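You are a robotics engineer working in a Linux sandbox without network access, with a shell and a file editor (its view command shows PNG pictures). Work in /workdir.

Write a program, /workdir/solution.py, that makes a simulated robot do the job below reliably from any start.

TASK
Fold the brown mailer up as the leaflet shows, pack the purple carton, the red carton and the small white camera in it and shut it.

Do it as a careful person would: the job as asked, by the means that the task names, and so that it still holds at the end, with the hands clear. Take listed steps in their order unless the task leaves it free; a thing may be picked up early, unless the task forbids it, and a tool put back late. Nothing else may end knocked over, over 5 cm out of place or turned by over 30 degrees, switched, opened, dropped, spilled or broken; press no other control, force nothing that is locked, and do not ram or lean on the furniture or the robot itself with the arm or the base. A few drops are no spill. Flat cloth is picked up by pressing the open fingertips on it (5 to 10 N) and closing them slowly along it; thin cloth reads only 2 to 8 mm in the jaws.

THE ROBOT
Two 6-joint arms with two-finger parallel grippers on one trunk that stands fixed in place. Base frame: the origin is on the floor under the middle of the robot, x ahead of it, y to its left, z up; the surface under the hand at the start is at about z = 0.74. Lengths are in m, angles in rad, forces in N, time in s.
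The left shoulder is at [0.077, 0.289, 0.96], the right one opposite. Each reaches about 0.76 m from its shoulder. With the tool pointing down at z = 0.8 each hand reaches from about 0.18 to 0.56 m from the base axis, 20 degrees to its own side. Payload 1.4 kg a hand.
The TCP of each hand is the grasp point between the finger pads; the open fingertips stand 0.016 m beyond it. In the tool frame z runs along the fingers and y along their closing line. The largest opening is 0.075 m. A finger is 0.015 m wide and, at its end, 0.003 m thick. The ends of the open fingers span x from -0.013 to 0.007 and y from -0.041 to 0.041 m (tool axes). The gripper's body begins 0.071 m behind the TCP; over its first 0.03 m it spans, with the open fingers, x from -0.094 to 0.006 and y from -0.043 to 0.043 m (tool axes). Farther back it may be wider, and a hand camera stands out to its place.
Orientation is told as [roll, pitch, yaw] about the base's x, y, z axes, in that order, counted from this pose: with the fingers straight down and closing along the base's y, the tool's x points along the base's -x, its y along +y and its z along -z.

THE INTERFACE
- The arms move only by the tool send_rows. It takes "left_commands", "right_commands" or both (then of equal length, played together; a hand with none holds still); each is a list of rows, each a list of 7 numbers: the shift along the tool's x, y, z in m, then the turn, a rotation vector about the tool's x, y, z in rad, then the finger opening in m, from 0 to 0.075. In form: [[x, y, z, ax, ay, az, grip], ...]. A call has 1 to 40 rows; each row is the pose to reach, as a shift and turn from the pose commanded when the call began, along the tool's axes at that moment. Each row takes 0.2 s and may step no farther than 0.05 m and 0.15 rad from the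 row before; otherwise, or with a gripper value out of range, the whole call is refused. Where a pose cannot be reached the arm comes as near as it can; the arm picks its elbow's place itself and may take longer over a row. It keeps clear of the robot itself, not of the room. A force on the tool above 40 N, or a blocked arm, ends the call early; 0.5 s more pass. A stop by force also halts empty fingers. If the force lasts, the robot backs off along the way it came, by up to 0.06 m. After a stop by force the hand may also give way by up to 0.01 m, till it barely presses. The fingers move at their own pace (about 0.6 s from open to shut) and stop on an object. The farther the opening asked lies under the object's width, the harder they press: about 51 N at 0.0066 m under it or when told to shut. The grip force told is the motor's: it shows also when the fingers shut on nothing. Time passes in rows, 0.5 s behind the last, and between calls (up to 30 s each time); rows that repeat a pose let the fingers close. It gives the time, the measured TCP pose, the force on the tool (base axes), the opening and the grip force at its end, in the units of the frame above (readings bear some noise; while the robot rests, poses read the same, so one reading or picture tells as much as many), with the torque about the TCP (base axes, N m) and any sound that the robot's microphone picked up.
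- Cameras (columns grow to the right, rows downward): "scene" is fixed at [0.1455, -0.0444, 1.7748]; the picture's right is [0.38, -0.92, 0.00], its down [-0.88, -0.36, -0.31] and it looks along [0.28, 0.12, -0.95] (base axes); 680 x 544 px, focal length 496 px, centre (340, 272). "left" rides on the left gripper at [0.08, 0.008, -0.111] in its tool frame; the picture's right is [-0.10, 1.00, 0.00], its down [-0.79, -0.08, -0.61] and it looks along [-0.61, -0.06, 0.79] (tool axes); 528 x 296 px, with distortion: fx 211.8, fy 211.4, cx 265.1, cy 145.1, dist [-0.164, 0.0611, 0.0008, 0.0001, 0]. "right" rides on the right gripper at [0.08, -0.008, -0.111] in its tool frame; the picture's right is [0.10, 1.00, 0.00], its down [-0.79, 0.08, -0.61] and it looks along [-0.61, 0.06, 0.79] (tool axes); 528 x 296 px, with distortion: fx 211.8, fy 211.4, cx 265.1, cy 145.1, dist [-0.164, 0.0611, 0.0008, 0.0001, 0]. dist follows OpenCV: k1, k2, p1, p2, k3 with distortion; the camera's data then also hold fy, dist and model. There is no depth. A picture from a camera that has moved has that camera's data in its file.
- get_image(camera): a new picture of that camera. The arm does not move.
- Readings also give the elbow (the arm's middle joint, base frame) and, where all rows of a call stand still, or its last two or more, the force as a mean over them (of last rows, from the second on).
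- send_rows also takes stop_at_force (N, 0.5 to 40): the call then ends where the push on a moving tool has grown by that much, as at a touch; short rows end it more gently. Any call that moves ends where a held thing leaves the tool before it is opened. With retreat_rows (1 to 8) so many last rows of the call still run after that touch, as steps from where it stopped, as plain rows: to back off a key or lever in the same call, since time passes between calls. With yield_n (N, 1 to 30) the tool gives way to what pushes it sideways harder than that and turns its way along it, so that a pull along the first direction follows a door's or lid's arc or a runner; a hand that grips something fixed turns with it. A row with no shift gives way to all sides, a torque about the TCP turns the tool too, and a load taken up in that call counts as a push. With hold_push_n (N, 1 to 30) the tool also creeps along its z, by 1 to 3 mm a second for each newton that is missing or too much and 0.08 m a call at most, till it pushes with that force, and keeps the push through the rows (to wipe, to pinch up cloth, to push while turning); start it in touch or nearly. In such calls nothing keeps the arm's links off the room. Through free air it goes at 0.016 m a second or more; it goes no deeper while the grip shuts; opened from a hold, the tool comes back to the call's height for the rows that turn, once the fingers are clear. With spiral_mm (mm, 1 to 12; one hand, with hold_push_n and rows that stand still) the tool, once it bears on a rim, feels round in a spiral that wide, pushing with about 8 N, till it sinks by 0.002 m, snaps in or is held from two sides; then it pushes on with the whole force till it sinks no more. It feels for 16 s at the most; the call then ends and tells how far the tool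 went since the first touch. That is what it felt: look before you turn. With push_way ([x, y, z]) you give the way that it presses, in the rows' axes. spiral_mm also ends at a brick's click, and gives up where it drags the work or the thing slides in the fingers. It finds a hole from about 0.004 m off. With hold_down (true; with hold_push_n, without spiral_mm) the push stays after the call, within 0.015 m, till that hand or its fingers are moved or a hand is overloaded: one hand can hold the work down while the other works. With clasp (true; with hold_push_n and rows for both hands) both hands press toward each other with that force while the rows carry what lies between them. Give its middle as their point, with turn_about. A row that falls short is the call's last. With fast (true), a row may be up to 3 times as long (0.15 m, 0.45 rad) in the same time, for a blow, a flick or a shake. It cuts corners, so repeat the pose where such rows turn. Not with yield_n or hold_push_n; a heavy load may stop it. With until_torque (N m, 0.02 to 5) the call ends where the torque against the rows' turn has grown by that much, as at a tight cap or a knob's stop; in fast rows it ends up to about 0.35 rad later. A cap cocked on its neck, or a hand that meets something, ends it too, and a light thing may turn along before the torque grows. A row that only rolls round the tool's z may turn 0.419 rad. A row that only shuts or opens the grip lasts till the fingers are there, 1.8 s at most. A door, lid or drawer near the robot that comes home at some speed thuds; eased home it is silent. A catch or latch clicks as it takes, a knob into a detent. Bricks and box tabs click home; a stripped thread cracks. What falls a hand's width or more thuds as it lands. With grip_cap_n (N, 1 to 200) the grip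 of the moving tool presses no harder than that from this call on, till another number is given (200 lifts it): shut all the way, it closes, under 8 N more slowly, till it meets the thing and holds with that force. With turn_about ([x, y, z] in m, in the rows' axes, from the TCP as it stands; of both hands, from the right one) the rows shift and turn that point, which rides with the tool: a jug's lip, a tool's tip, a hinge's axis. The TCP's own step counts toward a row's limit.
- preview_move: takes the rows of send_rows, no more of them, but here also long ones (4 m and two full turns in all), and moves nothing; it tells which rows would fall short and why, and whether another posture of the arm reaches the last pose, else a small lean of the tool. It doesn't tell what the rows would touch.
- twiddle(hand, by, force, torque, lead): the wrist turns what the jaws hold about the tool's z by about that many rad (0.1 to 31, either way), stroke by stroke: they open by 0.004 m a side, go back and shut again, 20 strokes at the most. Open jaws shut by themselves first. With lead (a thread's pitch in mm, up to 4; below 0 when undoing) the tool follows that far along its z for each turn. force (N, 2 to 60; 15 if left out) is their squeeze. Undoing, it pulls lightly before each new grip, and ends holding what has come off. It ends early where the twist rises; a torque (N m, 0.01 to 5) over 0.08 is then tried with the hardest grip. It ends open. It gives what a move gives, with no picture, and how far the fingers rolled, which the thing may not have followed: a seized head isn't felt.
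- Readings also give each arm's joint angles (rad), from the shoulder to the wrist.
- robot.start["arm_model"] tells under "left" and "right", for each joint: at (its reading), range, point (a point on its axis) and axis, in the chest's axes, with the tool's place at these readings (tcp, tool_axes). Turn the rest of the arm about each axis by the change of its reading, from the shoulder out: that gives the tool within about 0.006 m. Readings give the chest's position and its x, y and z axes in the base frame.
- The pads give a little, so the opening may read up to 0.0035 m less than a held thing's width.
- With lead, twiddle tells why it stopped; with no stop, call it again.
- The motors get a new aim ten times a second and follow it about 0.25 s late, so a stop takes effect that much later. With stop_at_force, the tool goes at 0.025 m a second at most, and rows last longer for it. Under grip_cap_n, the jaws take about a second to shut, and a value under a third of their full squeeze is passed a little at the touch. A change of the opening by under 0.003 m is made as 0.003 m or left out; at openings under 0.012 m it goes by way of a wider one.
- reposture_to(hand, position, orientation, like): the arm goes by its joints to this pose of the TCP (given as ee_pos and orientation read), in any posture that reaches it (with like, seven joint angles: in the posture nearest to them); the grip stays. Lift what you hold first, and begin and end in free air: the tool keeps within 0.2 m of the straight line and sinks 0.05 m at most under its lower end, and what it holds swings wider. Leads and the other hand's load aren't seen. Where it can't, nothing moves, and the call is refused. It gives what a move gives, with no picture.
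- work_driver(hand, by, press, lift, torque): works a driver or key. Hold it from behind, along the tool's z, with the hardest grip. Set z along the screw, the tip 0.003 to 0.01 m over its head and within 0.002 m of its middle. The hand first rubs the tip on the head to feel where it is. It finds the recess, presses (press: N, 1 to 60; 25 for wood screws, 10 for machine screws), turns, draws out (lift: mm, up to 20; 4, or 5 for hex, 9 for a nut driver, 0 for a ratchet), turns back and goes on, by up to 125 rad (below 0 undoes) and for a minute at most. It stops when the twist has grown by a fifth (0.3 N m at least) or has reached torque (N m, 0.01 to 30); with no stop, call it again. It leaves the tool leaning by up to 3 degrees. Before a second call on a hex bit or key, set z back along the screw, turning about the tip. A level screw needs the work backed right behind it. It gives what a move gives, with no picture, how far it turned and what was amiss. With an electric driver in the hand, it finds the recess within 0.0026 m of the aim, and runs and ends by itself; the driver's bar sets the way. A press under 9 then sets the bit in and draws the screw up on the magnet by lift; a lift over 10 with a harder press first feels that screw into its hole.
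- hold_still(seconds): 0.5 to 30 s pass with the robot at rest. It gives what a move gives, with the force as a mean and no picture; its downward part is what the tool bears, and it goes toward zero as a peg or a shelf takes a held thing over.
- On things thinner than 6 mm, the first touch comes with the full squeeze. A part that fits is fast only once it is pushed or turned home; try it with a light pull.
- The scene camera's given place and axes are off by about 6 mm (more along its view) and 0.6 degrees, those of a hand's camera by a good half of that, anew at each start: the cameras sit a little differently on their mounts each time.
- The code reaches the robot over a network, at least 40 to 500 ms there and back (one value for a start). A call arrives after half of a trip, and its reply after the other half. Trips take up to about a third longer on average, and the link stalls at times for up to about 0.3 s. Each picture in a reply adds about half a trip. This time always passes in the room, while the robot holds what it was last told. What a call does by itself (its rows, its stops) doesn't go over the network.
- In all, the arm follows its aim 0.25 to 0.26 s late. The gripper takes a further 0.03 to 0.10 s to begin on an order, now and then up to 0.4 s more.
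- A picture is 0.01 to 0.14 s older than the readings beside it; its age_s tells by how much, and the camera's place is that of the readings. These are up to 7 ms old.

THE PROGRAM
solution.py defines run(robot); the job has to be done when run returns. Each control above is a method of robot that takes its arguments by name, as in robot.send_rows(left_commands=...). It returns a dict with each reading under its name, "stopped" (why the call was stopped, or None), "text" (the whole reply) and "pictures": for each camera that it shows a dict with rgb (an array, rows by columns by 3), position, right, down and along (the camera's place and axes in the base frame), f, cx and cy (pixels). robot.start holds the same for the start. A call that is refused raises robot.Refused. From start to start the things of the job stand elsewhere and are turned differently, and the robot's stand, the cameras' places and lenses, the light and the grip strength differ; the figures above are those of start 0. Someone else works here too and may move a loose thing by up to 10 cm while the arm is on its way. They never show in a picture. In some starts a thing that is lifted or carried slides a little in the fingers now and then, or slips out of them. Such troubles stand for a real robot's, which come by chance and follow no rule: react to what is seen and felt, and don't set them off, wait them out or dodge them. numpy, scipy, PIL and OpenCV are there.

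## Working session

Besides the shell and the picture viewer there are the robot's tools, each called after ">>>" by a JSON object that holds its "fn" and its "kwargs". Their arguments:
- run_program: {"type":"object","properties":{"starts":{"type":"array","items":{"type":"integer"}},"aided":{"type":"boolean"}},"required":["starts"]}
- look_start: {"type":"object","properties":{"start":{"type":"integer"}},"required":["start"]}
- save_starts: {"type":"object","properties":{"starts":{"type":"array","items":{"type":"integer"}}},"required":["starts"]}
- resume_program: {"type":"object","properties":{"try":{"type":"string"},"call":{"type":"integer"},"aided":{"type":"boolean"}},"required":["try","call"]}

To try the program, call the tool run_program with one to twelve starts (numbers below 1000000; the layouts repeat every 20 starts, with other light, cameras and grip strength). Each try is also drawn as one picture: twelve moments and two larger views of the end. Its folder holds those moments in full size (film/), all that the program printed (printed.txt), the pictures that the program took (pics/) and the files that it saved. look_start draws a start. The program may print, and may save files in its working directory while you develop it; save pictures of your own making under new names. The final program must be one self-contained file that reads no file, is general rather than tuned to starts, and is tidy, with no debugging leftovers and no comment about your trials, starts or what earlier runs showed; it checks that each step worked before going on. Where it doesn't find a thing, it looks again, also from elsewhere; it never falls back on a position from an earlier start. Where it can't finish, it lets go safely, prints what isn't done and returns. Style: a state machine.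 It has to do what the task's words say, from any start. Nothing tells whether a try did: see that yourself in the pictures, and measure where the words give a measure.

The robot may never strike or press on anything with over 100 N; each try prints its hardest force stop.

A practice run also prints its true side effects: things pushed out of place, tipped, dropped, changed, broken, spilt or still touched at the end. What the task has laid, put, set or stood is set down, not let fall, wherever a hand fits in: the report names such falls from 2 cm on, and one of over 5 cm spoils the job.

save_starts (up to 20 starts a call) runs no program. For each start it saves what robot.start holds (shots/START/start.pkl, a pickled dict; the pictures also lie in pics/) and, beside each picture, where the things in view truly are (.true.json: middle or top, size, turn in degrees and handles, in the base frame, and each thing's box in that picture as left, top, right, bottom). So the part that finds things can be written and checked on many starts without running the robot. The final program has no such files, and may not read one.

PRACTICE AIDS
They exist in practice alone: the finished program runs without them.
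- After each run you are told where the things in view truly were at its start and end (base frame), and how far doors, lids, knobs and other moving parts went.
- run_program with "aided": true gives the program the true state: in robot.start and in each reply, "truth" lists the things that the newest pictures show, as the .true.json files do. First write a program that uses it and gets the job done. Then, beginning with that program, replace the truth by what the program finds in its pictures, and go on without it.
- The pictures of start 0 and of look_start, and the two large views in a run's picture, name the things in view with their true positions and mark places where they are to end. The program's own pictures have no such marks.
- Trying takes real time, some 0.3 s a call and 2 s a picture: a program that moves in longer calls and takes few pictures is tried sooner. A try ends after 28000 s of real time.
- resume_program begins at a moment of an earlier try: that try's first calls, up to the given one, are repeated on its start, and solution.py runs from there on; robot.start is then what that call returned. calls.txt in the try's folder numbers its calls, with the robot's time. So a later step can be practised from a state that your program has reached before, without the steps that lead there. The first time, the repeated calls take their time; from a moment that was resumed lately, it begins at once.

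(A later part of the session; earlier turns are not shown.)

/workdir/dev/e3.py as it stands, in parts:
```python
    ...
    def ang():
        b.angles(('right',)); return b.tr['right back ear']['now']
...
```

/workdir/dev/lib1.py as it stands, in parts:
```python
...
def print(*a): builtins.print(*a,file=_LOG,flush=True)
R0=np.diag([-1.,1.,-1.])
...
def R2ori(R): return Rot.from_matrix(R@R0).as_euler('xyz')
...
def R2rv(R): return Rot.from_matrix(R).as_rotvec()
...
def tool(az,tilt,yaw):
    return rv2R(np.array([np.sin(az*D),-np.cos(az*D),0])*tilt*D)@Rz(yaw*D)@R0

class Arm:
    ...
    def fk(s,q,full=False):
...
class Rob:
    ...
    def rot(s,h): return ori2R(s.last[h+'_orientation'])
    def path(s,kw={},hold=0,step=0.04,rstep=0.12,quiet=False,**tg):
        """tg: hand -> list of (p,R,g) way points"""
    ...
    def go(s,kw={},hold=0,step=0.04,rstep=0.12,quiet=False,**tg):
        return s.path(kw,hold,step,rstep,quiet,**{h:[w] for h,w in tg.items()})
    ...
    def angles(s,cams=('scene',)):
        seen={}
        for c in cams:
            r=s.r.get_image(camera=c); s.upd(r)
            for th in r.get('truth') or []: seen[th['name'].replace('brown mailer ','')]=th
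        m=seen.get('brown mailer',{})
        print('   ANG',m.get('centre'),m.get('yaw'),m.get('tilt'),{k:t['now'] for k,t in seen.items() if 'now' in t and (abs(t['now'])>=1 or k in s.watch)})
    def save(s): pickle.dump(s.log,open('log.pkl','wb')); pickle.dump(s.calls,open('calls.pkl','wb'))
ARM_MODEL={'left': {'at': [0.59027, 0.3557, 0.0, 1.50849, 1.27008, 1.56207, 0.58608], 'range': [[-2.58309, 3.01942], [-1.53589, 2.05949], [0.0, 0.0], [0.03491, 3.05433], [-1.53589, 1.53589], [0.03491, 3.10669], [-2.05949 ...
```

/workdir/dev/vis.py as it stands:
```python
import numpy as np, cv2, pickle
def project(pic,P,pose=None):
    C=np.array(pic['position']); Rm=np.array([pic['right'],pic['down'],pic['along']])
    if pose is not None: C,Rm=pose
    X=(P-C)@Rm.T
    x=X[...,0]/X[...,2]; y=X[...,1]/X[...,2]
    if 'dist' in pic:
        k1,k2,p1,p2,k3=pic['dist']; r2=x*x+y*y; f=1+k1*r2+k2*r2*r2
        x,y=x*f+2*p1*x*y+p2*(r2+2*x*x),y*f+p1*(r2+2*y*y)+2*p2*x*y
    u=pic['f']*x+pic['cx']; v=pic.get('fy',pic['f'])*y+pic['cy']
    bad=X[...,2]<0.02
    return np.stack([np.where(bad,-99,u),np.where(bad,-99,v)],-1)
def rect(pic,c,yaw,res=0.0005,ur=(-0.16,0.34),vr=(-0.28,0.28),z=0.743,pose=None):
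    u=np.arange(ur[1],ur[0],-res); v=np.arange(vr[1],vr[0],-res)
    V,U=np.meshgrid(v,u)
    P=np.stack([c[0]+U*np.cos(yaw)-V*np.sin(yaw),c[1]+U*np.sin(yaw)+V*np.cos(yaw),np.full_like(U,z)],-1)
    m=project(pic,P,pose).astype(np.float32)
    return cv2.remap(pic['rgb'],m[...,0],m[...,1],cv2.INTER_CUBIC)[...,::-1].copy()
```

View /workdir/tmp/a.png

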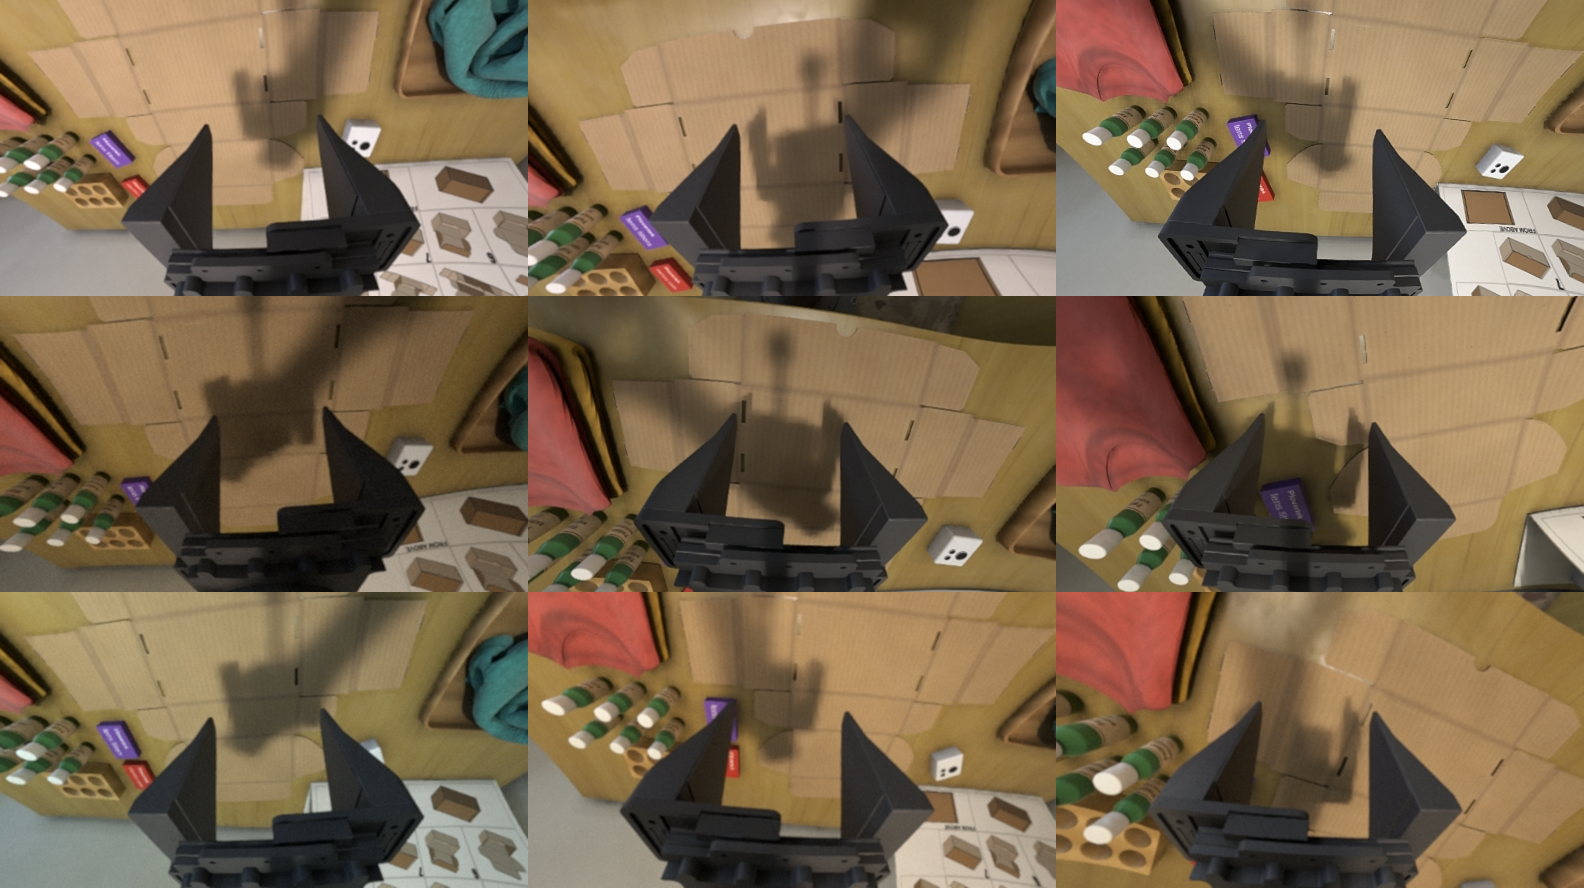

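```bash
cd /workdir; python3 - <<'E'
import cv2,numpy as np,glob
fs=[sorted(glob.glob(f'/workdir/runs/{r}/pics/*_{h}.png'))[i] for r,h,i in [('003_start16','left',1),('003_start16','left',3),('003_start16','right',1),('003_start8','left',2),('003_start8','right',3),('003_start8','right',5),('003_start9','left',2),('003_start9','right',1),('003_start9','right',4)]]
ims=[]
for f in fs:
    im=cv2.GaussianBlur(cv2.imread(f).astype(np.float32),(0,0),0.8); L=np.log(im+4)
    c=L[...,2]-L[...,1]*1.5+L[...,0]*0.5
    ims.append(np.clip(128+(c-np.median(c[20:120,150:380]))*700,0,255).astype(np.uint8))
cv2.imwrite('/workdir/tmp/a.png',np.vstack([np.hstack(ims[i:i+3]) for i in (0,3,6)]))
E
```

```text
(no output)
```

View /workdir/tmp/a.png

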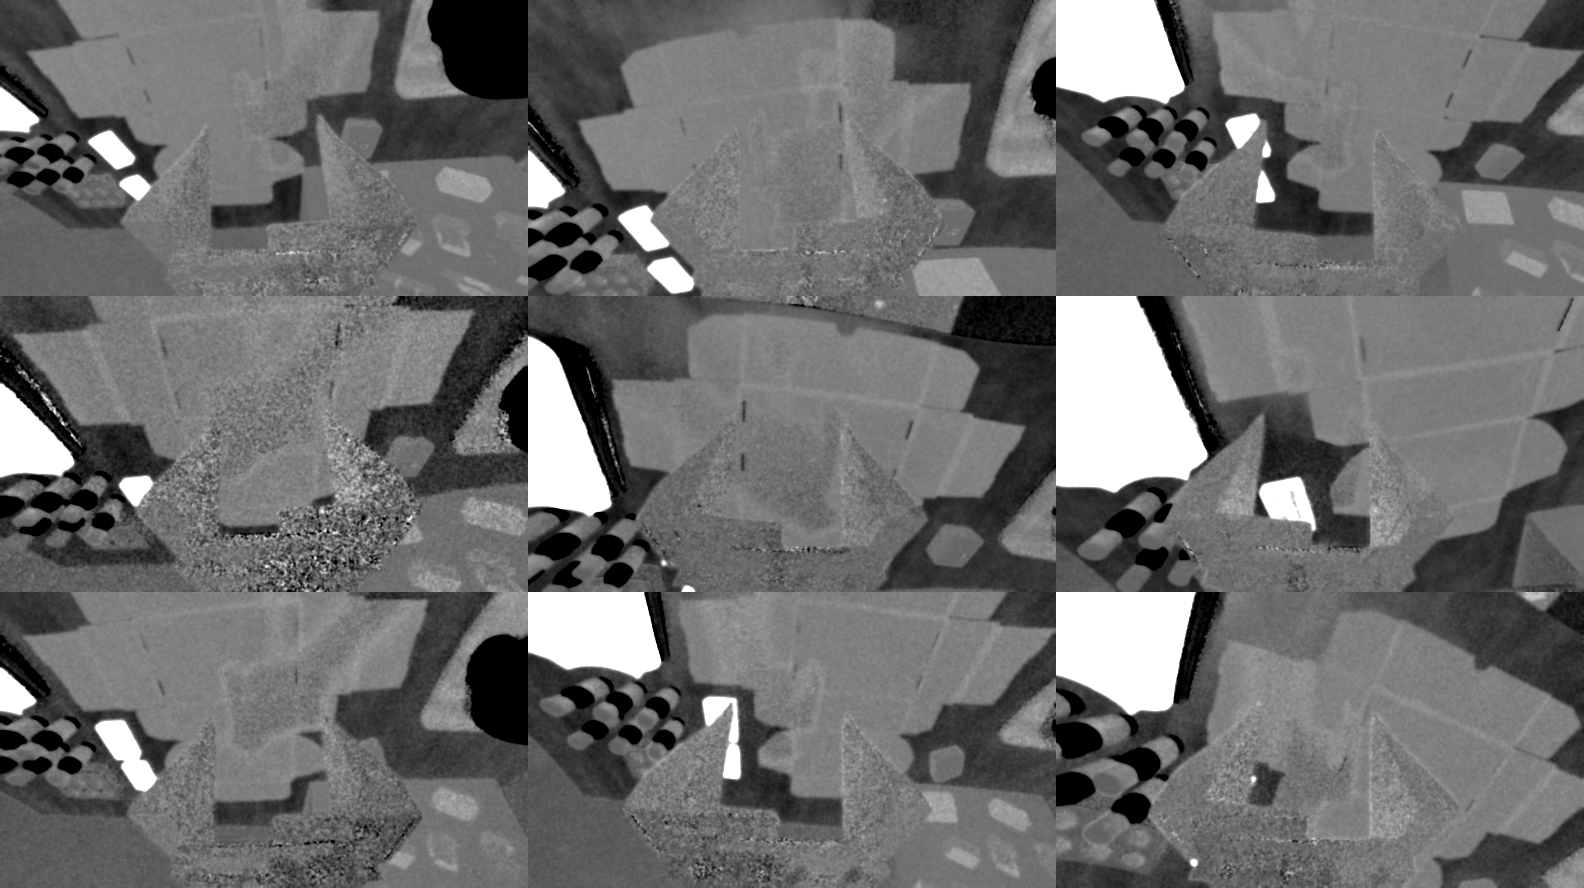

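```bash
cd /workdir; cat > tmp/t.py <<'E'
import json,numpy as np,collections
acc=collections.defaultdict(list)
for i in range(20):
    th={}
    for c in ['scene','left','right']:
        for t in json.load(open(f'shots/{i}/pics/000_{c}.true.json'))['things']: th[t['name'].replace('brown mailer ','')]=t
    c=np.array(th['brown mailer']['centre'][:2]); d=np.array(th['left inner wall']['centre'][:2])-c
    yaw=np.arctan2(d[1],d[0])-np.pi/2; R=np.array([[np.cos(yaw),np.sin(yaw)],[-np.sin(yaw),np.cos(yaw)]])
    for n,t in th.items():
        if 'pivot' in t:
            s=np.array([1,-1 if 'right' in n else 1]); n=n.replace('left ','').replace('right ','')
            acc[n].append(np.r_[s*(R@(t['pivot'][:2]-c)),s*(R@(t['centre'][:2]-c))]*1000)
for n,a in acc.items(): print(n,len(a),np.mean(a,0).round(1))
E
python3 tmp/t.py; python3 - <<'E'
import pickle
for r in ['006_start7','003_start16']:
  for L in pickle.load(open(f'/workdir/runs/{r}/log.pkl','rb')):
    for t in L['truth']:
        if t['name'] in('brown mailer lid','brown mailer tuck flap'): print(t); 
    if any(t['name']=='brown mailer tuck flap' for t in L['truth']): break
E
```

```text
{'name': 'brown mailer lid', 'centre': [0.501, -0.057, 0.741], 'moves': 'turns', 'axis': [-0.24, -0.97, 0.0], 'pivot': [0.443, -0.042, 0.741], 'now': 0.0, 'shut_open': [90.0, 0.0]}
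{'name': 'brown mailer lid', 'centre': [0.501, -0.057, 0.741], 'moves': 'turns', 'axis': [-0.25, -0.97, 0.0], 'pivot': [0.443, -0.042, 0.741], 'now': 0.0, 'shut_open': [90.0, 0.0]}
{'name': 'brown mailer lid', 'centre': [0.549, 0.074, 0.741], 'moves': 'turns', 'axis': [-0.03, -1.0, 0.0], 'pivot': [0.489, 0.076, 0.741], 'now': -0.0, 'shut_open': [90.0, 0.0]}
{'name': 'brown mailer lid', 'centre': [0.549, 0.074, 0.741], 'moves': 'turns', 'axis': [-0.03, -1.0, 0.0], 'pivot': [0.489, 0.076, 0.741], 'now': -0.0, 'shut_open': [90.0, 0.0]}
{'name': 'brown mailer lid', 'centre': [0.549, 0.074, 0.741], 'moves': 'turns', 'axis': [-0.03, -1.0, 0.0], 'pivot': [0.489, 0.076, 0.741], 'now': -0.0, 'shut_open': [90.0, 0.0]}
{'name': 'brown mailer lid', 'centre': [0.549, 0.074, 0.741], 'moves': 'turns', 'axis': [-0.03, -1.0, 0.0], 'pivot': [0.489, 0.076, 0.741], 'now': -0.0, 'shut_open': [90.0, 0.0]}
{'name': 'brown mailer tuck flap', 'centre': [0.641, 0.072, 0.741], 'handles': [[0.665, 0.071, 0.741]], 'moves': 'turns', 'axis': [-0.03, -1.0, 0.0], 'pivot': [0.609, 0.073, 0.741], 'now': -0.0, 'shut_open': [90.0, 0.0]}Traceback (most recent call last):
  File "/workdir/tmp/t.py", line 7, in <module>
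    c=np.array(th['brown mailer']['centre'][:2]); d=np.array(th['left inner wall']['centre'][:2])-c
                                                             ~~^^^^^^^^^^^^^^^^^^^
KeyError: 'left inner wall'
```

```bash
cd /workdir; sed -i "s/    c=np.array(th\['brown mailer'\]/    if 'left inner wall' not in th: continue\n    c=np.array(th['brown mailer']/" tmp/t.py; python3 tmp/t.py
cat > dev/mailer.py <<'E'
import numpy as np, cv2
D=np.pi/180
def rv2R(v): return cv2.Rodrigues(np.asarray(v,float))[0]
def Rz(a): return rv2R([0,0,a])
TH=2.6
def _arc(c,r,a0,a1,n=5): return [(c[0]+r*np.cos(a),c[1]+r*np.sin(a)) for a in np.radians(np.linspace(a0,a1,n))]
def panels():
    """name: parent, hinge point, axis, outline; the outline's first edge is the hinge."""
    P={'base':(None,(0,0),(0,0),[(-61.5,-103.5),(61.5,-103.5),(61.5,103.5),(-61.5,103.5)]),
       'front':('base',(-61.5,0),(0,1),[(-61.5,-99.7),(-61.5,99.7),(-132,99.7)]+_arc((-132,0),10,90,-90)+[(-132,-99.7)]),
       'back':('base',(61.5,0),(0,-1),[(61.5,99.7),(61.5,-99.7),(132.5,-99.7),(132.5,99.7)]),
       'lid':('back',(132.5,0),(0,-1),[(132.5,92),(132.5,-92),(252,-92),(252,92)]),
       'tuck':('lid',(252,0),(0,-1),[(252,88),(252,-88)]+_arc((297,-68),20,-90,0)+_arc((297,68),20,0,90))}
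    for side,s in(('left',1),('right',-1)):
        def add(n,par,v,poly):
            poly=[(a,s*b) for a,b in poly]
            if s<0: poly=[poly[1],poly[0]]+poly[:1:-1]
            P[side+' '+n]=(par,(0,s*v),(s,0),poly)
        add('front ear','front',99.7,[(-130.5,99.7),(-64.5,99.7),(-64.5,156),(-116,156),(-130.5,130)])
        add('back ear','back',99.7,[(64.5,99.7),(130.5,99.7),(130.5,130),(116,156),(64.5,156)])
        add('outer','base',103.5,[(-61.5,103.5),(61.5,103.5),(61.5,174.5),(-61.5,174.5)])
        add('top',side+' outer',174.5,[(-58,174.5),(58,174.5),(58,181.5),(-58,181.5)])
        add('inner',side+' top',181.5,[(-58,181.5),(58,181.5),(56,250),(-56,250)])
        add('wing','lid',92,[(134,92),(245,92),(225,153),(187,153),(168,143),(152,128),(140,111)])
    return {n:(p,np.array([*h,TH/2])/1000,np.array([*a,0.]),np.array(o)/1000) for n,(p,h,a,o) in P.items()}
PANELS=panels()
def frames(x,y,yaw,ang,z=0.74):
    F={'base':(Rz(yaw),np.array([x,y,z]))}
    for n,(par,h,a,_) in PANELS.items():
        if par:
            R,t=F[par]; Rh=rv2R(a*ang.get(n,0.)*D)
            F[n]=(R@Rh,t+R@(h-Rh@h))
    return F
E
cat > dev/fitflat.py <<'E'
import sys; sys.path.insert(0,'/workdir/dev')
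from mailer import *
from vis import *
from scipy.ndimage import map_coordinates
from scipy.spatial.transform import Rotation as Rot
def outline_pts():
    pts=[];nor=[]
    for n,(par,h,a,o) in PANELS.items():
        for i in range(len(o)):
            p,q=o[i],o[(i+1)%len(o)]; L=np.linalg.norm(q-p); d=(q-p)/L; nn=np.array([d[1],-d[0]])
            k=max(1,int(L/0.004))
            for f in (np.arange(k)+.5)/k:
                m=p+f*(q-p)
                if all(cv2.pointPolygonTest((oo*1000).astype(np.float32),tuple((m+nn*e)*1000),False)<0 for _,_,_,oo in PANELS.values() for e in(0.002,0.005,0.008)):
                    pts.append([*m,TH/1000]); nor.append([*nn,0])
    return np.array(pts),np.array(nor)
PTS,NOR=outline_pts()
def chroma(rgb,s=0.8):
    L=np.log(cv2.GaussianBlur(rgb.astype(np.float32),(0,0),s)+4); return L[...,0]-1.5*L[...,1]+.5*L[...,2]
def gripmask(pic,hand,g):
    m=np.zeros(pic['rgb'].shape[:2],np.uint8)
    if hand=='scene': return m
    sg=1 if hand=='left' else -1
    C=np.array([.08,.008*sg,-.111]); Rm=np.array([[-.1*sg,1,0],[-.79,-.08*sg,-.61],[-.61,-.06*sg,.79]])
    for s in(1,-1):
        P=np.array([[x,s*(g/2+y),z] for x,y,z in[(.007,0,.016),(.007,.003,.016),(-.008,0,.016),(.007,0,-.07),(.007,.027,-.06),(-.094,0,-.06),(-.094,.025,-.06),(.007,.027,-.075)]])
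        cv2.fillConvexPoly(m,cv2.convexHull(project(pic,P,(C,Rm)).astype(np.int32)),1)
    m[222:,130:400]=1
    return cv2.dilate(m,np.ones((17,17),np.uint8))
def fit(pic,hand,g,c,yaw,show=None):
    C0=np.array(pic['position']); R0=np.array([pic['right'],pic['down'],pic['along']])
    M=Rz(yaw); P=PTS@M.T+[c[0],c[1],.74]; N=NOR@M.T
    ch=chroma(pic['rgb']); mask=gripmask(pic,hand,g); H,W=ch.shape
    def pose(x): return C0+x[:3],R0@rv2R(x[3:]).T
    x=np.zeros(6)
    for rad in(20,20,14,10,7,5,4,3,3):
        u=project(pic,P,pose(x)); un=project(pic,P+N*.001,pose(x))-u
        tg=project(pic,P+np.cross(N,[0,0,1])*.001,pose(x))-u
        n=np.stack([tg[:,1],-tg[:,0]],1); n/=np.linalg.norm(n,axis=1)[:,None]+1e-9; n*=np.sign((n*un).sum(1))[:,None]
        ok=(u[:,0]>6)&(u[:,0]<W-6)&(u[:,1]>6)&(u[:,1]<H-6); ok[ok]&=mask[u[ok,1].astype(int),u[ok,0].astype(int)]==0
        s=np.arange(-rad-4,rad+4.01,.5); t=np.stack([-n[:,1],n[:,0]],1)
        pr=sum(map_coordinates(ch,[(u[:,1]+k*t[:,1])[:,None]+n[:,1,None]*s,(u[:,0]+k*t[:,0])[:,None]+n[:,0,None]*s],order=1,mode='nearest') for k in(-2,0,2))/3
        ker=np.r_[np.linspace(.4,1,8),0,-np.linspace(1,.4,8)]; ker/=ker[:8].sum()
        r=np.array([np.correlate(p,ker,'valid') for p in pr]); ss=s[8:-8]
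        r=np.where(r>.16,0,r)
        k=(r*np.exp(-(ss/rad)**2/2)).argmax(1); val=r[np.arange(len(k)),k]
        ww=np.maximum(r-val[:,None]*.7,0)*(abs(ss[None]-ss[k][:,None])<2.1); d=(ww*ss).sum(1)/(ww.sum(1)+1e-9)
        ok&=val>.03
        Jm=np.stack([((project(pic,P,pose(x+np.eye(6)[i]*1e-4))-u)*n).sum(1)/1e-4 for i in range(6)],1)
        w=ok*1.
        for _ in range(6):
            pr_=np.diag(1/np.array([.01]*3+[.05]*3)**2)*(rad**2/4)
            dx=np.linalg.solve(Jm.T@(w[:,None]*Jm)+pr_,Jm.T@(w*d)-pr_@x); e=d-Jm@dx; w=ok/(1+(e/(rad/4))**2)
        x+=dx
    if show:
        im=cv2.resize(pic['rgb'][...,::-1],None,fx=2,fy=2); u=project(pic,P,pose(x))
        for a,o,ee in zip(u,ok,e): cv2.circle(im,tuple((a*2+.5).astype(int)),1,(0,255,0) if o and abs(ee)<1 else (0,0,255),-1)
        cv2.imwrite(show,im)
    sc=np.linalg.norm(un,axis=1)
    return x,ok,e,e/np.maximum((un*n).sum(1),1e-3)
if __name__=='__main__':
    np.set_printoptions(precision=1,suppress=True,linewidth=200)
    E=[];out={}
    for run in ['003_start16','003_start8','003_start9']:
        L=pickle.load(open(f'/workdir/runs/{run}/log.pkl','rb')); print(run)
        T={t['name']:t for l in L for t in l['truth']}
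        c=np.array(T['brown mailer']['centre']); d=np.array(T['brown mailer left inner wall']['centre'])-T['brown mailer right inner wall']['centre']; yaw=np.arctan2(d[1],d[0])-np.pi/2
        out[run]=[]
        for i,l in enumerate(L):
            h=l['cam']; x,ok,e,emm=fit(l['pic'],h,.075,c,yaw,'/workdir/tmp/a.png' if (run,i)==('003_start8',15) else None)
            if h=='scene': print('scene',x[:3]*1000,x[3:]/D); continue
            p=np.array(l['last'][h+'_ee_pos']); C=np.array(l['pic']['position'])
            dp=x[:3]+(rv2R(x[3:])-np.eye(3))@(p-C)
            good=(ok&(abs(e)<1)).sum()
            out[run].append((h,l['last'],l['cmd'],x,good))
            if run!='003_start9' and i%2 or run=='003_start9' and i in(1,2,3,13,14,15): print(h[0],good,ok.sum(),'q',np.array(l['last'][h+'_joint angles'])[[0,1,3,4,5,6]],'tcp err',dp*1000,'rot',x[3:]/D)
            if good>100: E.append(np.where(ok&(abs(e)<3),emm,np.nan))
    pickle.dump(out,open('/workdir/tmp/calib.pkl','wb')); np.save('/workdir/tmp/E.npy',np.nanmedian(E,0))
E
python3 dev/fitflat.py 2>/dev/null
```

```text
outer wall 26 [-0.000e+00  1.033e+02  1.000e-01  1.390e+02]
back ear 20 [ 97.8  99.7  95.7 127.5]
wall top 25 [0.000e+00 1.744e+02 1.000e-01 1.778e+02]
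inner wall 25 [1.00e-01 1.81e+02 1.00e-01 2.16e+02]
back wall 7 [61.6 -0.  97.1  0.1]
front ear 19 [-97.6  99.9 -95.5 127.7]
front wall 10 [-61.6  -0.1 -96.6  -0. ]
lid wing 5 [190.7  91.8 192.8 118.1]
003_start16
scene [-1.6  1.4 -5.1] [ 0.6 -0.2 -0.5]
l 280 289 q [0.3 0.3 1.6 1.2 1.6 0.3] tcp err [ 2.1  2.4 -3.1] rot [-0.8 -0.1 -0.4]
l 153 198 q [0.5 0.6 1.6 1.2 1.5 0.4] tcp err [ 4.4  0.5 -2.4] rot [-0.7  0.4 -0.3]
l 144 161 q [0.1 1.  1.  1.4 1.5 0.4] tcp err [ 1.7 -0.8 -0.2] rot [-0.6 -0.5 -0.1]
l 135 148 q [0.4 1.3 0.4 1.5 1.6 0.4] tcp err [ 1.7  4.5 -4.2] rot [-1.4 -0.1 -1.1]
l 151 174 q [ 0.6  0.6  1.6  0.9  1.6 -0.2] tcp err [ 4.2  3.2 -3.3] rot [-0.5  0.5 -0.5]
l 121 190 q [0.6 0.5 2.  0.7 1.6 0.6] tcp err [ 3.2  4.4 -2.1] rot [-0.4  0.4 -0.4]
r 270 281 q [0.7 0.7 1.1 1.3 1.6 0.7] tcp err [ 3.1 -4.9 -9.4] rot [-0.7  1.7 -0.8]
r 142 193 q [0.8 1.  1.  1.4 1.4 0.8] tcp err [ 3.8 -4.6 -7.8] rot [-1.2  1.9 -0.9]
r 131 157 q [0.4 1.2 0.7 1.5 1.4 0.7] tcp err [ 1.3 -0.5 -3.4] rot [-0.5  1.8 -1.1]
r 144 167 q [0.4 1.2 0.6 1.5 1.4 0.7] tcp err [ 1.3 -0.5 -3.8] rot [-0.4  1.9 -1.1]
r 144 160 q [0.7 0.7 1.3 1.2 1.3 0.2] tcp err [ 4.8 -5.8 -7.7] rot [-1.1  2.4 -1. ]
r 132 159 q [0.8 0.6 1.7 0.9 1.3 1.1] tcp err [ 4.8 -6.6 -6.3] rot [-1.4  1.5 -1.1]
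003_start8
scene [-7.1  3.9 -6.1] [-0.1 -0.8  0. ]
l 257 280 q [0.4 0.3 1.7 1.2 1.6 0.4] tcp err [5.  0.9 0.7] rot [2.4 1.8 3.5]
l 171 225 q [0.6 0.6 1.7 1.1 1.4 0.6] tcp err [8.8 2.3 1.8] rot [3.6 1.7 2.9]
l 114 144 q [0.2 0.9 1.2 1.3 1.4 0.4] tcp err [ 6.5 -3.7  4.9] rot [2.8 2.7 3. ]
l 123 136 q [0.4 1.3 0.3 1.5 1.6 0.5] tcp err [-3.6  8.6 -3.1] rot [2.  2.3 4.1]
l 163 188 q [ 0.7  0.6  1.6  1.   1.6 -0.1] tcp err [2.7 4.7 1.2] rot [3.  1.3 3.6]
l 112 131 q [0.7 0.5 1.9 0.7 1.6 0.7] tcp err [ 9.6  6.2 -0. ] rot [3.1 1.5 3.6]
r 245 268 q [0.7 0.5 1.4 1.2 1.6 0.7] tcp err [-0.   5.8 -6.1] rot [-1.  -2.6  0.6]
r 169 220 q [0.8 0.8 1.3 1.3 1.4 0.7] tcp err [ 0.5  6.5 -8.2] rot [-0.8 -2.2  1.1]
r 95 150 q [0.4 1.  1.  1.3 1.4 0.6] tcp err [  0.5   7.7 -17.5] rot [ 0.2 -3.2  1. ]
r 107 135 q [0.6 1.3 0.4 1.5 1.5 0.7] tcp err [-1.8  5.6 -7.4] rot [-0.8 -2.6  1. ]
r 141 149 q [0.9 0.7 1.4 1.1 1.5 0.2] tcp err [-1.   4.6 -7.3] rot [-0.8 -2.8  0.6]
r 159 203 q [0.9 0.6 1.7 0.8 1.5 1. ] tcp err [ 2.2  3.7 -7. ] rot [-0.7 -2.8  0.5]
003_start9
scene [ -8.    6.6 -12.8] [ 0.8  0.  -0.2]
l 273 290 q [0.5 0.9 0.8 1.5 1.6 0.6] tcp err [ 0.9 -3.5 -4.1] rot [ 0.5 -1.8  1.5]
l 213 231 q [0.6 1.  0.6 1.5 1.6 0.7] tcp err [ 1.1 -1.7 -5. ] rot [ 0.3 -1.8  1.4]
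l 166 198 q [0.5 0.9 0.9 1.5 1.4 0.6] tcp err [ 2.3 -4.6 -5. ] rot [ 1.  -1.5  1. ]
r 254 274 q [0.4 0.8 0.9 1.4 1.6 0.3] tcp err [ 4.8  2.5 -5. ] rot [-0.3  1.  -1.3]
r 132 156 q [0.6 1.  0.7 1.4 1.6 0.5] tcp err [ 7.1 -1.2 -6. ] rot [-0.5  1.8 -1.1]
r 148 188 q [0.5 1.  0.9 1.5 1.5 0.4] tcp err [ 7.   1.2 -5.3] rot [-0.6  1.4 -0.9]
```

View /workdir/tmp/a.png

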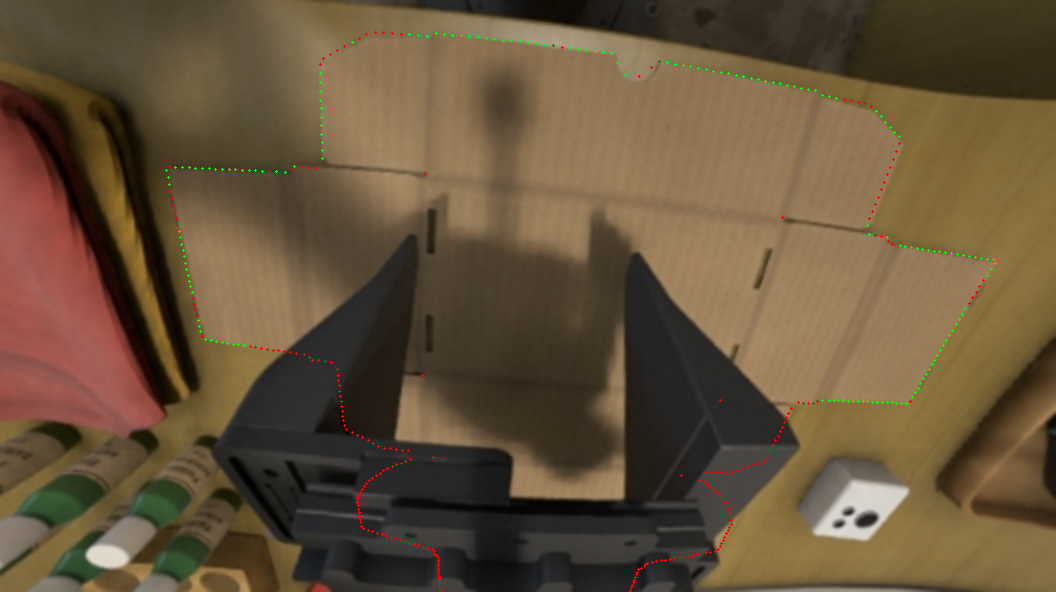

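```bash
cd /workdir; cat > tmp/t.py <<'E'
import sys; sys.path.insert(0,'dev')
from fitflat import *
E=np.load('tmp/E.npy')
np.set_printoptions(precision=1,suppress=True,linewidth=200)
import collections
g=collections.defaultdict(list)
for p,n,e in zip(PTS*1000,NOR,E):
    if np.isfinite(e): g[(int(p[0]//14*14+7),int(abs(p[1])//24*24+12),round(n[0],1),round(abs(n[1]),1))].append(e)
print('; '.join('%s %.1f'%(str(tuple(map(float,k))).replace('.0','').replace(' ',''),np.mean(v)) for k,v in sorted(g.items()) if len(v)>2 and abs(np.mean(v))>.5))
import os; os.chdir('tmp')
import lib1
from lib1 import Arm,ARM_MODEL,J,ori2R,R2rv
from scipy.optimize import least_squares
out=pickle.load(open('calib.pkl','rb'))
for run,O in out.items():
  for h in('left','right'):
    arm=Arm(ARM_MODEL[h],np.array([0,0,.96])); Dt=[]
    for hh,last,cmd,x,good in O:
        if hh!=h or good<115: continue
        q=np.array(last[h+'_joint angles'])[J]; p,R=arm.fk(q); C=p+R@[.08,.008*(1 if h=='left' else -1),-.111]
        Dt.append((q,p,R,C,x))
    def res(y,mode):
        r=[]
        for q,p,R,C,x in Dt:
            p2,R2=arm.fk(q+y[:6]); c=R.T@(C-p)
            C2=p2+R2@(c+y[6:9]); dR=R2@rv2R(y[9:12])@R.T
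            tip=R@[0,0,.016]+p-C
            r+=[*((C2-C+dR@tip)-(x[:3]+rv2R(x[3:])@tip))/.0015,*(R2rv(dR)-x[3:])/(.4*D)]
        return np.r_[r,y[:6]/.05,y[6:9]/.003,y[9:12]/((.35 if mode==0 else 3)*D)]
    for mode in(0,1):
        s=least_squares(res,np.zeros(12),args=(mode,),loss='soft_l1'); r=s.fun[:-12].reshape(-1,6)
        print(run,h,len(Dt),'cost %.0f'%s.cost,'dq',s.x[:6]/D,'cam',s.x[6:9]*1000,s.x[9:]/D,'rms',r[:,:3].std(0)*1.5,r[:,3:].std(0)*.4)
E
python3 tmp/t.py
```

```text
(-133,108,-1,0) -0.9; (-133,132,-1,0) -1.9; (-133,132,-0.9,0.5) -1.7; (-119,132,-0.9,0.5) -1.3; (-119,156,-0.9,0.5) -1.3; (-105,156,0,1) 0.8; (-91,156,0,1) 0.8; (-77,156,0,1) 0.6; (-63,156,-1,0) 1.3; (-63,180,-1,0) 0.8; (-49,252,0,1) -0.5; (-35,252,0,1) 1.6; (-7,252,0,1) -1.0; (7,252,0,1) -1.0; (35,252,0,1) 1.6; (49,252,0,1) -0.6; (63,156,1,0) 1.6; (63,180,1,0) 0.6; (63,252,1,0) -0.6; (91,156,0,1) 0.6; (119,132,0.9,0.5) -0.8; (119,156,0.9,0.5) -1.0; (133,108,1,0) -1.2; (133,132,0.9,0.5) -1.3; (133,132,1,0) -1.5; (147,108,-0.8,0.6) 0.6; (231,156,1,0.3) -1.1
003_start16 left 12 cost 18 dq [-0.5179  0.6398 -0.1721 -0.1882 -0.7708 -1.045 ] cam [-0.3747  1.5669  0.2498] [ 0.0079 -0.398  -0.0271] rms [1.0041 2.06   1.117 ] [0.2808 0.2574 0.1919]
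003_start16 left 12 cost 17 dq [-0.509   0.7142 -0.2552 -0.0167 -0.8705 -1.4257] cam [-0.3914  0.8428  0.5264] [-0.0119 -0.6179 -0.4138] rms [0.9493 2.0285 1.1322] [0.2866 0.2582 0.1896]
003_start16 right 11 cost 33 dq [-0.803   0.6633  0.6308  0.4819 -0.3399  0.2114] cam [-4.3272  2.3183  0.5922] [-0.0172  0.1462 -0.0461] rms [1.5742 2.8689 2.665 ] [0.2202 0.3296 0.168 ]
003_start16 right 11 cost 32 dq [-0.8447  0.5204  0.7575  0.3639 -0.0981  1.0246] cam [-4.1875  1.1214  0.5477] [-0.1047  0.4218 -0.8825] rms [1.6649 2.8138 2.6087] [0.2518 0.3197 0.1732]
003_start8 left 10 cost 19 dq [-0.5884  2.2342 -3.0749  3.7681  1.336   2.892 ] cam [-3.6966 -2.7278 -1.0562] [ 0.014  -0.0653  0.0244] rms [1.111  2.0673 1.7074] [0.1705 0.2198 0.2346]
003_start8 left 10 cost 19 dq [-0.607   2.2516 -3.0869  3.8053  1.3086  3.3956] cam [-3.7049 -1.765  -1.0174] [ 0.0116 -0.1242  0.547 ] rms [1.1065 2.0593 1.7137] [0.1705 0.2203 0.2343]
003_start8 right 9 cost 13 dq [ 1.197   0.2056  0.7098 -1.8417  2.3657  0.5821] cam [1.1558 1.6929 0.6003] [-0.1336 -0.2133 -0.0371] rms [1.4613 1.96   0.4622] [0.2419 0.223  0.1221]
003_start8 right 9 cost 13 dq [ 1.1565  0.3227  0.5801 -1.6533  2.2896  1.0434] cam [1.3195 0.6841 0.7634] [-0.2284 -0.4167 -0.5453] rms [1.454  1.8768 0.4528] [0.2509 0.2319 0.1206]
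003_start9 left 11 cost 20 dq [ 0.7421 -0.0137  0.4665 -1.3453  1.3481  2.1999] cam [ 2.0751 -0.5403  1.3431] [ 0.0377 -0.2494 -0.0071] rms [1.1203 2.3407 1.321 ] [0.3692 0.2388 0.1153]
003_start9 left 11 cost 20 dq [ 0.7038  0.0932  0.3725 -1.1762  1.2225  2.1225] cam [ 2.176  -0.7493  1.4545] [ 0.0366 -0.4975 -0.0472] rms [1.1077 2.2346 1.2926] [0.3938 0.2441 0.108 ]
003_start9 right 9 cost 12 dq [-0.5239  1.2421 -0.5017  0.6161 -0.2985  0.4799] cam [-6.3247  3.7096 -0.8821] [ 0.0082 -0.0896 -0.0561] rms [1.0716 1.4472 1.142 ] [0.1161 0.2832 0.1802]
003_start9 right 9 cost 12 dq [-0.6061  1.2807 -0.5168  0.7121 -0.3858  1.6616] cam [-6.4625  1.7374 -0.8284] [ 0.0782 -0.2362 -1.324 ] rms [1.0377 1.3908 1.151 ] [0.1296 0.2838 0.1798]
```

```bash
cd /workdir
cat > tmp/t.py <<'E'
import json,numpy as np
np.set_printoptions(precision=0,suppress=True,linewidth=200)
p=json.load(open('runs/002_start7/pics/012_scene.json')); p={k:np.array(v) for k,v in p.items()}
tcp=np.array([0.2992,-0.4484,1.0001])
def ony(px,y):
    px=np.array(px)/1.5
    d=p['along']+p['right']*(px[0]-p['cx'])/p['f']+p['down']*(px[1]-p['cy'])/p['f']; c=p['position']
    q=c+d*(tcp[1]+y-c[1])/d[1]-tcp
    return q*[-1,1,-1]*1000
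print('near finger inner plane',[tuple(ony(x,-.039)[[0,2]].round()) for x in[(563,748),(585,750),(660,655),(770,575),(850,535),(925,505),(560,510)]])
print('far finger',[tuple(ony(x,.0375)[[0,2]].round()) for x in[(476,606),(500,604),(558,540),(462,425)]])
print('cyl',[tuple(ony(x,0)[[0,2]].round()) for x in[(567,350),(765,350),(565,170),(778,170),(800,130),(1019,175),(835,270),(835,345)]])
print('cam',[tuple(ony(x,-.008)[[0,2]].round()) for x in[(128,298),(190,240),(218,372),(270,310),(245,272),(580,228),(580,262)]])
E
python3 tmp/t.py | sed 's/np.float64//g'
```

```text
near finger inner plane [((4.0), (16.0)), ((-4.0), (19.0)), ((-27.0), (-10.0)), ((-62.0), (-30.0)), ((-88.0), (-38.0)), ((-115.0), (-43.0)), ((6.0), (-65.0))]
far finger [((5.0), (15.0)), ((-4.0), (16.0)), ((-26.0), (-6.0)), ((9.0), (-56.0))]
cyl [((-12.0), (-94.0)), ((-78.0), (-85.0)), ((-10.0), (-146.0)), ((-76.0), (-140.0)), ((-82.0), (-151.0)), ((-165.0), (-132.0)), ((-100.0), (-108.0)), ((-104.0), (-83.0))]
cam [((105.0), (-126.0)), ((89.0), (-138.0)), ((87.0), (-104.0)), ((72.0), (-119.0)), ((77.0), (-129.0)), ((-11.0), (-132.0)), ((-11.0), (-122.0))]
```

```bash
cd /workdir
cat > dev/e4.py <<'E'
def run(robot):
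    b=Rob(robot)
    m=b.tr['brown mailer']; c=np.array(m['centre']); c[2]=0.74; yaw=(m['yaw']+90)*D; M=Rz(yaw)
    def W(u,v,z): return c+M@np.array([u,v,z])/1000
    def tip(u,v,z,R,g=0.0,off=(0,0,0.016)): return (W(u,v,z)-R@np.array(off),R,g)
    def prev(h,p,R,g):
        row=[float(x) for x in (*(b.R[h].T@(p-b.p[h])),*R2rv(b.R[h].T@R),g)]
        r=robot.preview_move(**{h+'_commands':[row]}); return r['text'][:230].replace('\n',' | ')
    R=tool(0,5,90)
    b.go(right=(np.array([0.30,-0.12,0.80]),R,0.06),left=(np.array([0.33,0.25,0.9]),tool(0,0,0),0.06),quiet=True)
    for x in (0.225,0.21,0.20,0.19,0.17):
        print('shelf tip x',x,prev('right',np.array([x,-0.06,0.742])-R@[0,0.03,0.016],R,0.06))
    b.go(right=(np.array([0.33,-0.04,0.85]),tool(0,0,0),0.0),left=(np.array([0.33,0.2,0.85]),tool(0,0,0),0.0),quiet=True)
    for y in (0.12,0.09,0.07,0.05,0.03):
        print('other hand',y+0.04,prev('left',np.array([0.33,y,0.85]),tool(0,0,0),0.0))
    # drag
    RL=M@tool(-45,10,0); RR=M@tool(45,10,0)
    b.go(left=tip(0,140,40,RL),right=tip(0,-140,40,RR),quiet=True)
    b.go(left=tip(0,140,-10,RL),right=tip(0,-140,-10,RR),step=0.01)
    b.go(left=tip(-40,140,-10,RL),right=tip(-40,-140,-10,RR),step=0.005)
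    b.angles()
    b.go(left=tip(5,140,-10,RL),right=tip(5,-140,-10,RR),step=0.005)
    b.angles()
    b.go(left=tip(0,140,40,RL),right=tip(0,-140,40,RR),quiet=True)
    r=robot.reposture_to(hand='right',position=[float(x) for x in b.p['right']],orientation=[float(x) for x in R2ori(b.R['right'])]); print('repost',r['t'],r['stopped'],r['right_ee_pos'],b.p['right'])
    b.angles()
    m=b.tr['brown mailer']; c=np.array(m['centre']); c[2]=0.74; yaw=(m['yaw']+90)*D; M=Rz(yaw)
    RL=M@tool(-60,30,0)
    b.go(left=tip(0,50,40,RL,0.07),quiet=True)
    b.go(left=tip(0,50,-5,RL,0.07),step=0.01)
    RR=M@tool(90,8,0); g=0.06; off=(0,-0.03,0.016)
    def T(s,z,R=None): return tip(0,-s,z,RR if R is None else R,g,off)
    def pos(): print('     pos',M.T@(b.pos('right')+b.rot('right')@off-c)*1000)
    def ang(): b.angles(('scene','right'))
    b.go(right=T(260,40),quiet=True,hold=2)
    b.go(right=T(260,-10),step=0.01); pos()
    b.go(right=T(228,-8),step=0.004); pos()
    b.path(right=[T(232,20),T(228,45),T(215,70)],step=0.02); pos(); ang()
    b.path(right=[T(240,70),T(270,60)],step=0.02); ang()
    b.go(right=T(265,0),step=0.02); pos()
    b.go(right=T(232,3),step=0.01); pos(); ang()
    b.path(right=[T(222,20),T(200,40),T(160,50),T(130,50),T(100,50)],step=0.01); pos(); ang()
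    b.save()
E
cat dev/lib1.py dev/e4.py > solution.py
```

```text
(no output)
```

>>> {"fn": "run_program", "kwargs": {"starts": [11], "aided": true}}

```text
start 11: the program ran to its end; ended at 38 s after 39 calls; force stops 0; side effects: mailer is still touched; picture: runs/007_start11/film.png
truly, at the start (base frame, m): brown mailer middle [0.369, 0.002, 0.741], turned -92.0 degrees; purple carton middle [0.495, -0.225, 0.748], turned -86.0 degrees; brown mailer inside top [0.373, 0.002, 0.743], turned -92.0 degrees; red carton middle [0.634, -0.232, 0.748], turned -119.0 degrees; small white camera middle [0.483, 0.225, 0.754], turned -85.0 degrees; brown mailer right wall top middle [0.363, -0.176, 0.741], turned to 0.0 degrees (shut 90.0, open 0.0); brown mailer right inner wall middle [0.362, -0.214, 0.741], turned to 0.0 degrees (shut 90.0, open 0.0); brown mailer left front ear middle [0.277, 0.133, 0.741], turned to -0.0 degrees (shut 90.0, open 0.0); brown mailer right outer wall middle [0.364, -0.137, 0.741], turned to 0.0 degrees (shut 90.0, open 0.0); brown mailer left outer wall middle [0.373, 0.141, 0.741], turned to 0.0 degrees (shut 90.0, open 0.0); brown mailer left wall top middle [0.375, 0.18, 0.741], turned to 0.0 degrees (shut 90.0, open 0.0); brown mailer left inner wall middle [0.376, 0.218, 0.741], turned to 0.0 degrees (shut 90.0, open 0.0); brown mailer right front ear middle [0.269, -0.122, 0.741], turned to -0.0 degrees (shut 90.0, open 0.0); brown mailer right back ear middle [0.46, -0.129, 0.741], turned to 0.0 degrees (shut 90.0, open 0.0); brown mailer front wall middle [0.272, 0.005, 0.741], turned to 0.0 degrees (shut 90.0, open 0.0); travel bottle middle [0.495, -0.32, 0.782], turned -115.0 degrees
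truly, at the end (base frame, m): brown mailer middle [0.369, 0.002, 0.741], turned -92.0 degrees; purple carton middle [0.495, -0.225, 0.748], turned -86.0 degrees; brown mailer inside top [0.373, 0.001, 0.743], turned -92.0 degrees; red carton middle [0.634, -0.232, 0.748], turned -119.0 degrees; small white camera middle [0.483, 0.225, 0.754], turned -85.0 degrees; brown mailer left outer wall middle [0.373, 0.141, 0.742], turned to 0.0 degrees (shut 90.0, open 0.0); brown mailer right outer wall middle [0.364, -0.137, 0.742], turned to 0.1 degrees (shut 90.0, open 0.0); brown mailer left back ear middle [0.469, 0.126, 0.742], turned to 0.0 degrees (shut 90.0, open 0.0); brown mailer left wall top middle [0.375, 0.179, 0.742], turned to 0.1 degrees (shut 90.0, open 0.0); brown mailer back wall middle [0.466, -0.002, 0.742], turned to 0.0 degrees (shut 90.0, open 0.0); brown mailer right wall top middle [0.363, -0.176, 0.742], turned to -0.1 degrees (shut 90.0, open 0.0); brown mailer left front ear middle [0.277, 0.132, 0.742], turned to 0.0 degrees (shut 90.0, open 0.0); brown mailer front wall middle [0.272, 0.005, 0.742], turned to 0.0 degrees (shut 90.0, open 0.0); brown mailer right back ear middle [0.46, -0.129, 0.742], turned to -0.0 degrees (shut 90.0, open 0.0); brown mailer right front ear middle [0.269, -0.123, 0.742], turned to -0.0 degrees (shut 90.0, open 0.0); brown mailer right inner wall middle [0.362, -0.214, 0.742], turned to 0.1 degrees (shut 90.0, open 0.0)
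truly, parts that move: brown mailer right wall top turns from 90 (shut) to 0 (open) degrees: 0 at the start, -0.1 to 0.1 on the way, -0.1 at the end; brown mailer right inner wall turns from 90 (shut) to 0 (open) degrees: 0 at the start, 0 to 0.1 on the way, 0.1 at the end; brown mailer left front ear turns from 90 (shut) to 0 (open) degrees: -0 at the start, -0 to -0 on the way, 0 at the end; brown mailer right outer wall turns from 90 (shut) to 0 (open) degrees: 0 at the start, 0 to 0.1 on the way, 0.1 at the end; brown mailer left outer wall turns from 90 (shut) to 0 (open) degrees: 0 at the start, 0 to 0 on the way, 0 at the end; brown mailer left wall top turns from 90 (shut) to 0 (open) degrees: 0 at the start, 0 to 0.1 on the way, 0.1 at the end; brown mailer left inner wall turns from 90 (shut) to 0 (open) degrees: 0 at the start, 0 to 0 on the way, -0 at the end; brown mailer right front ear turns from 90 (shut) to 0 (open) degrees: -0 at the start, -0 to -0 on the way, -0 at the end
```

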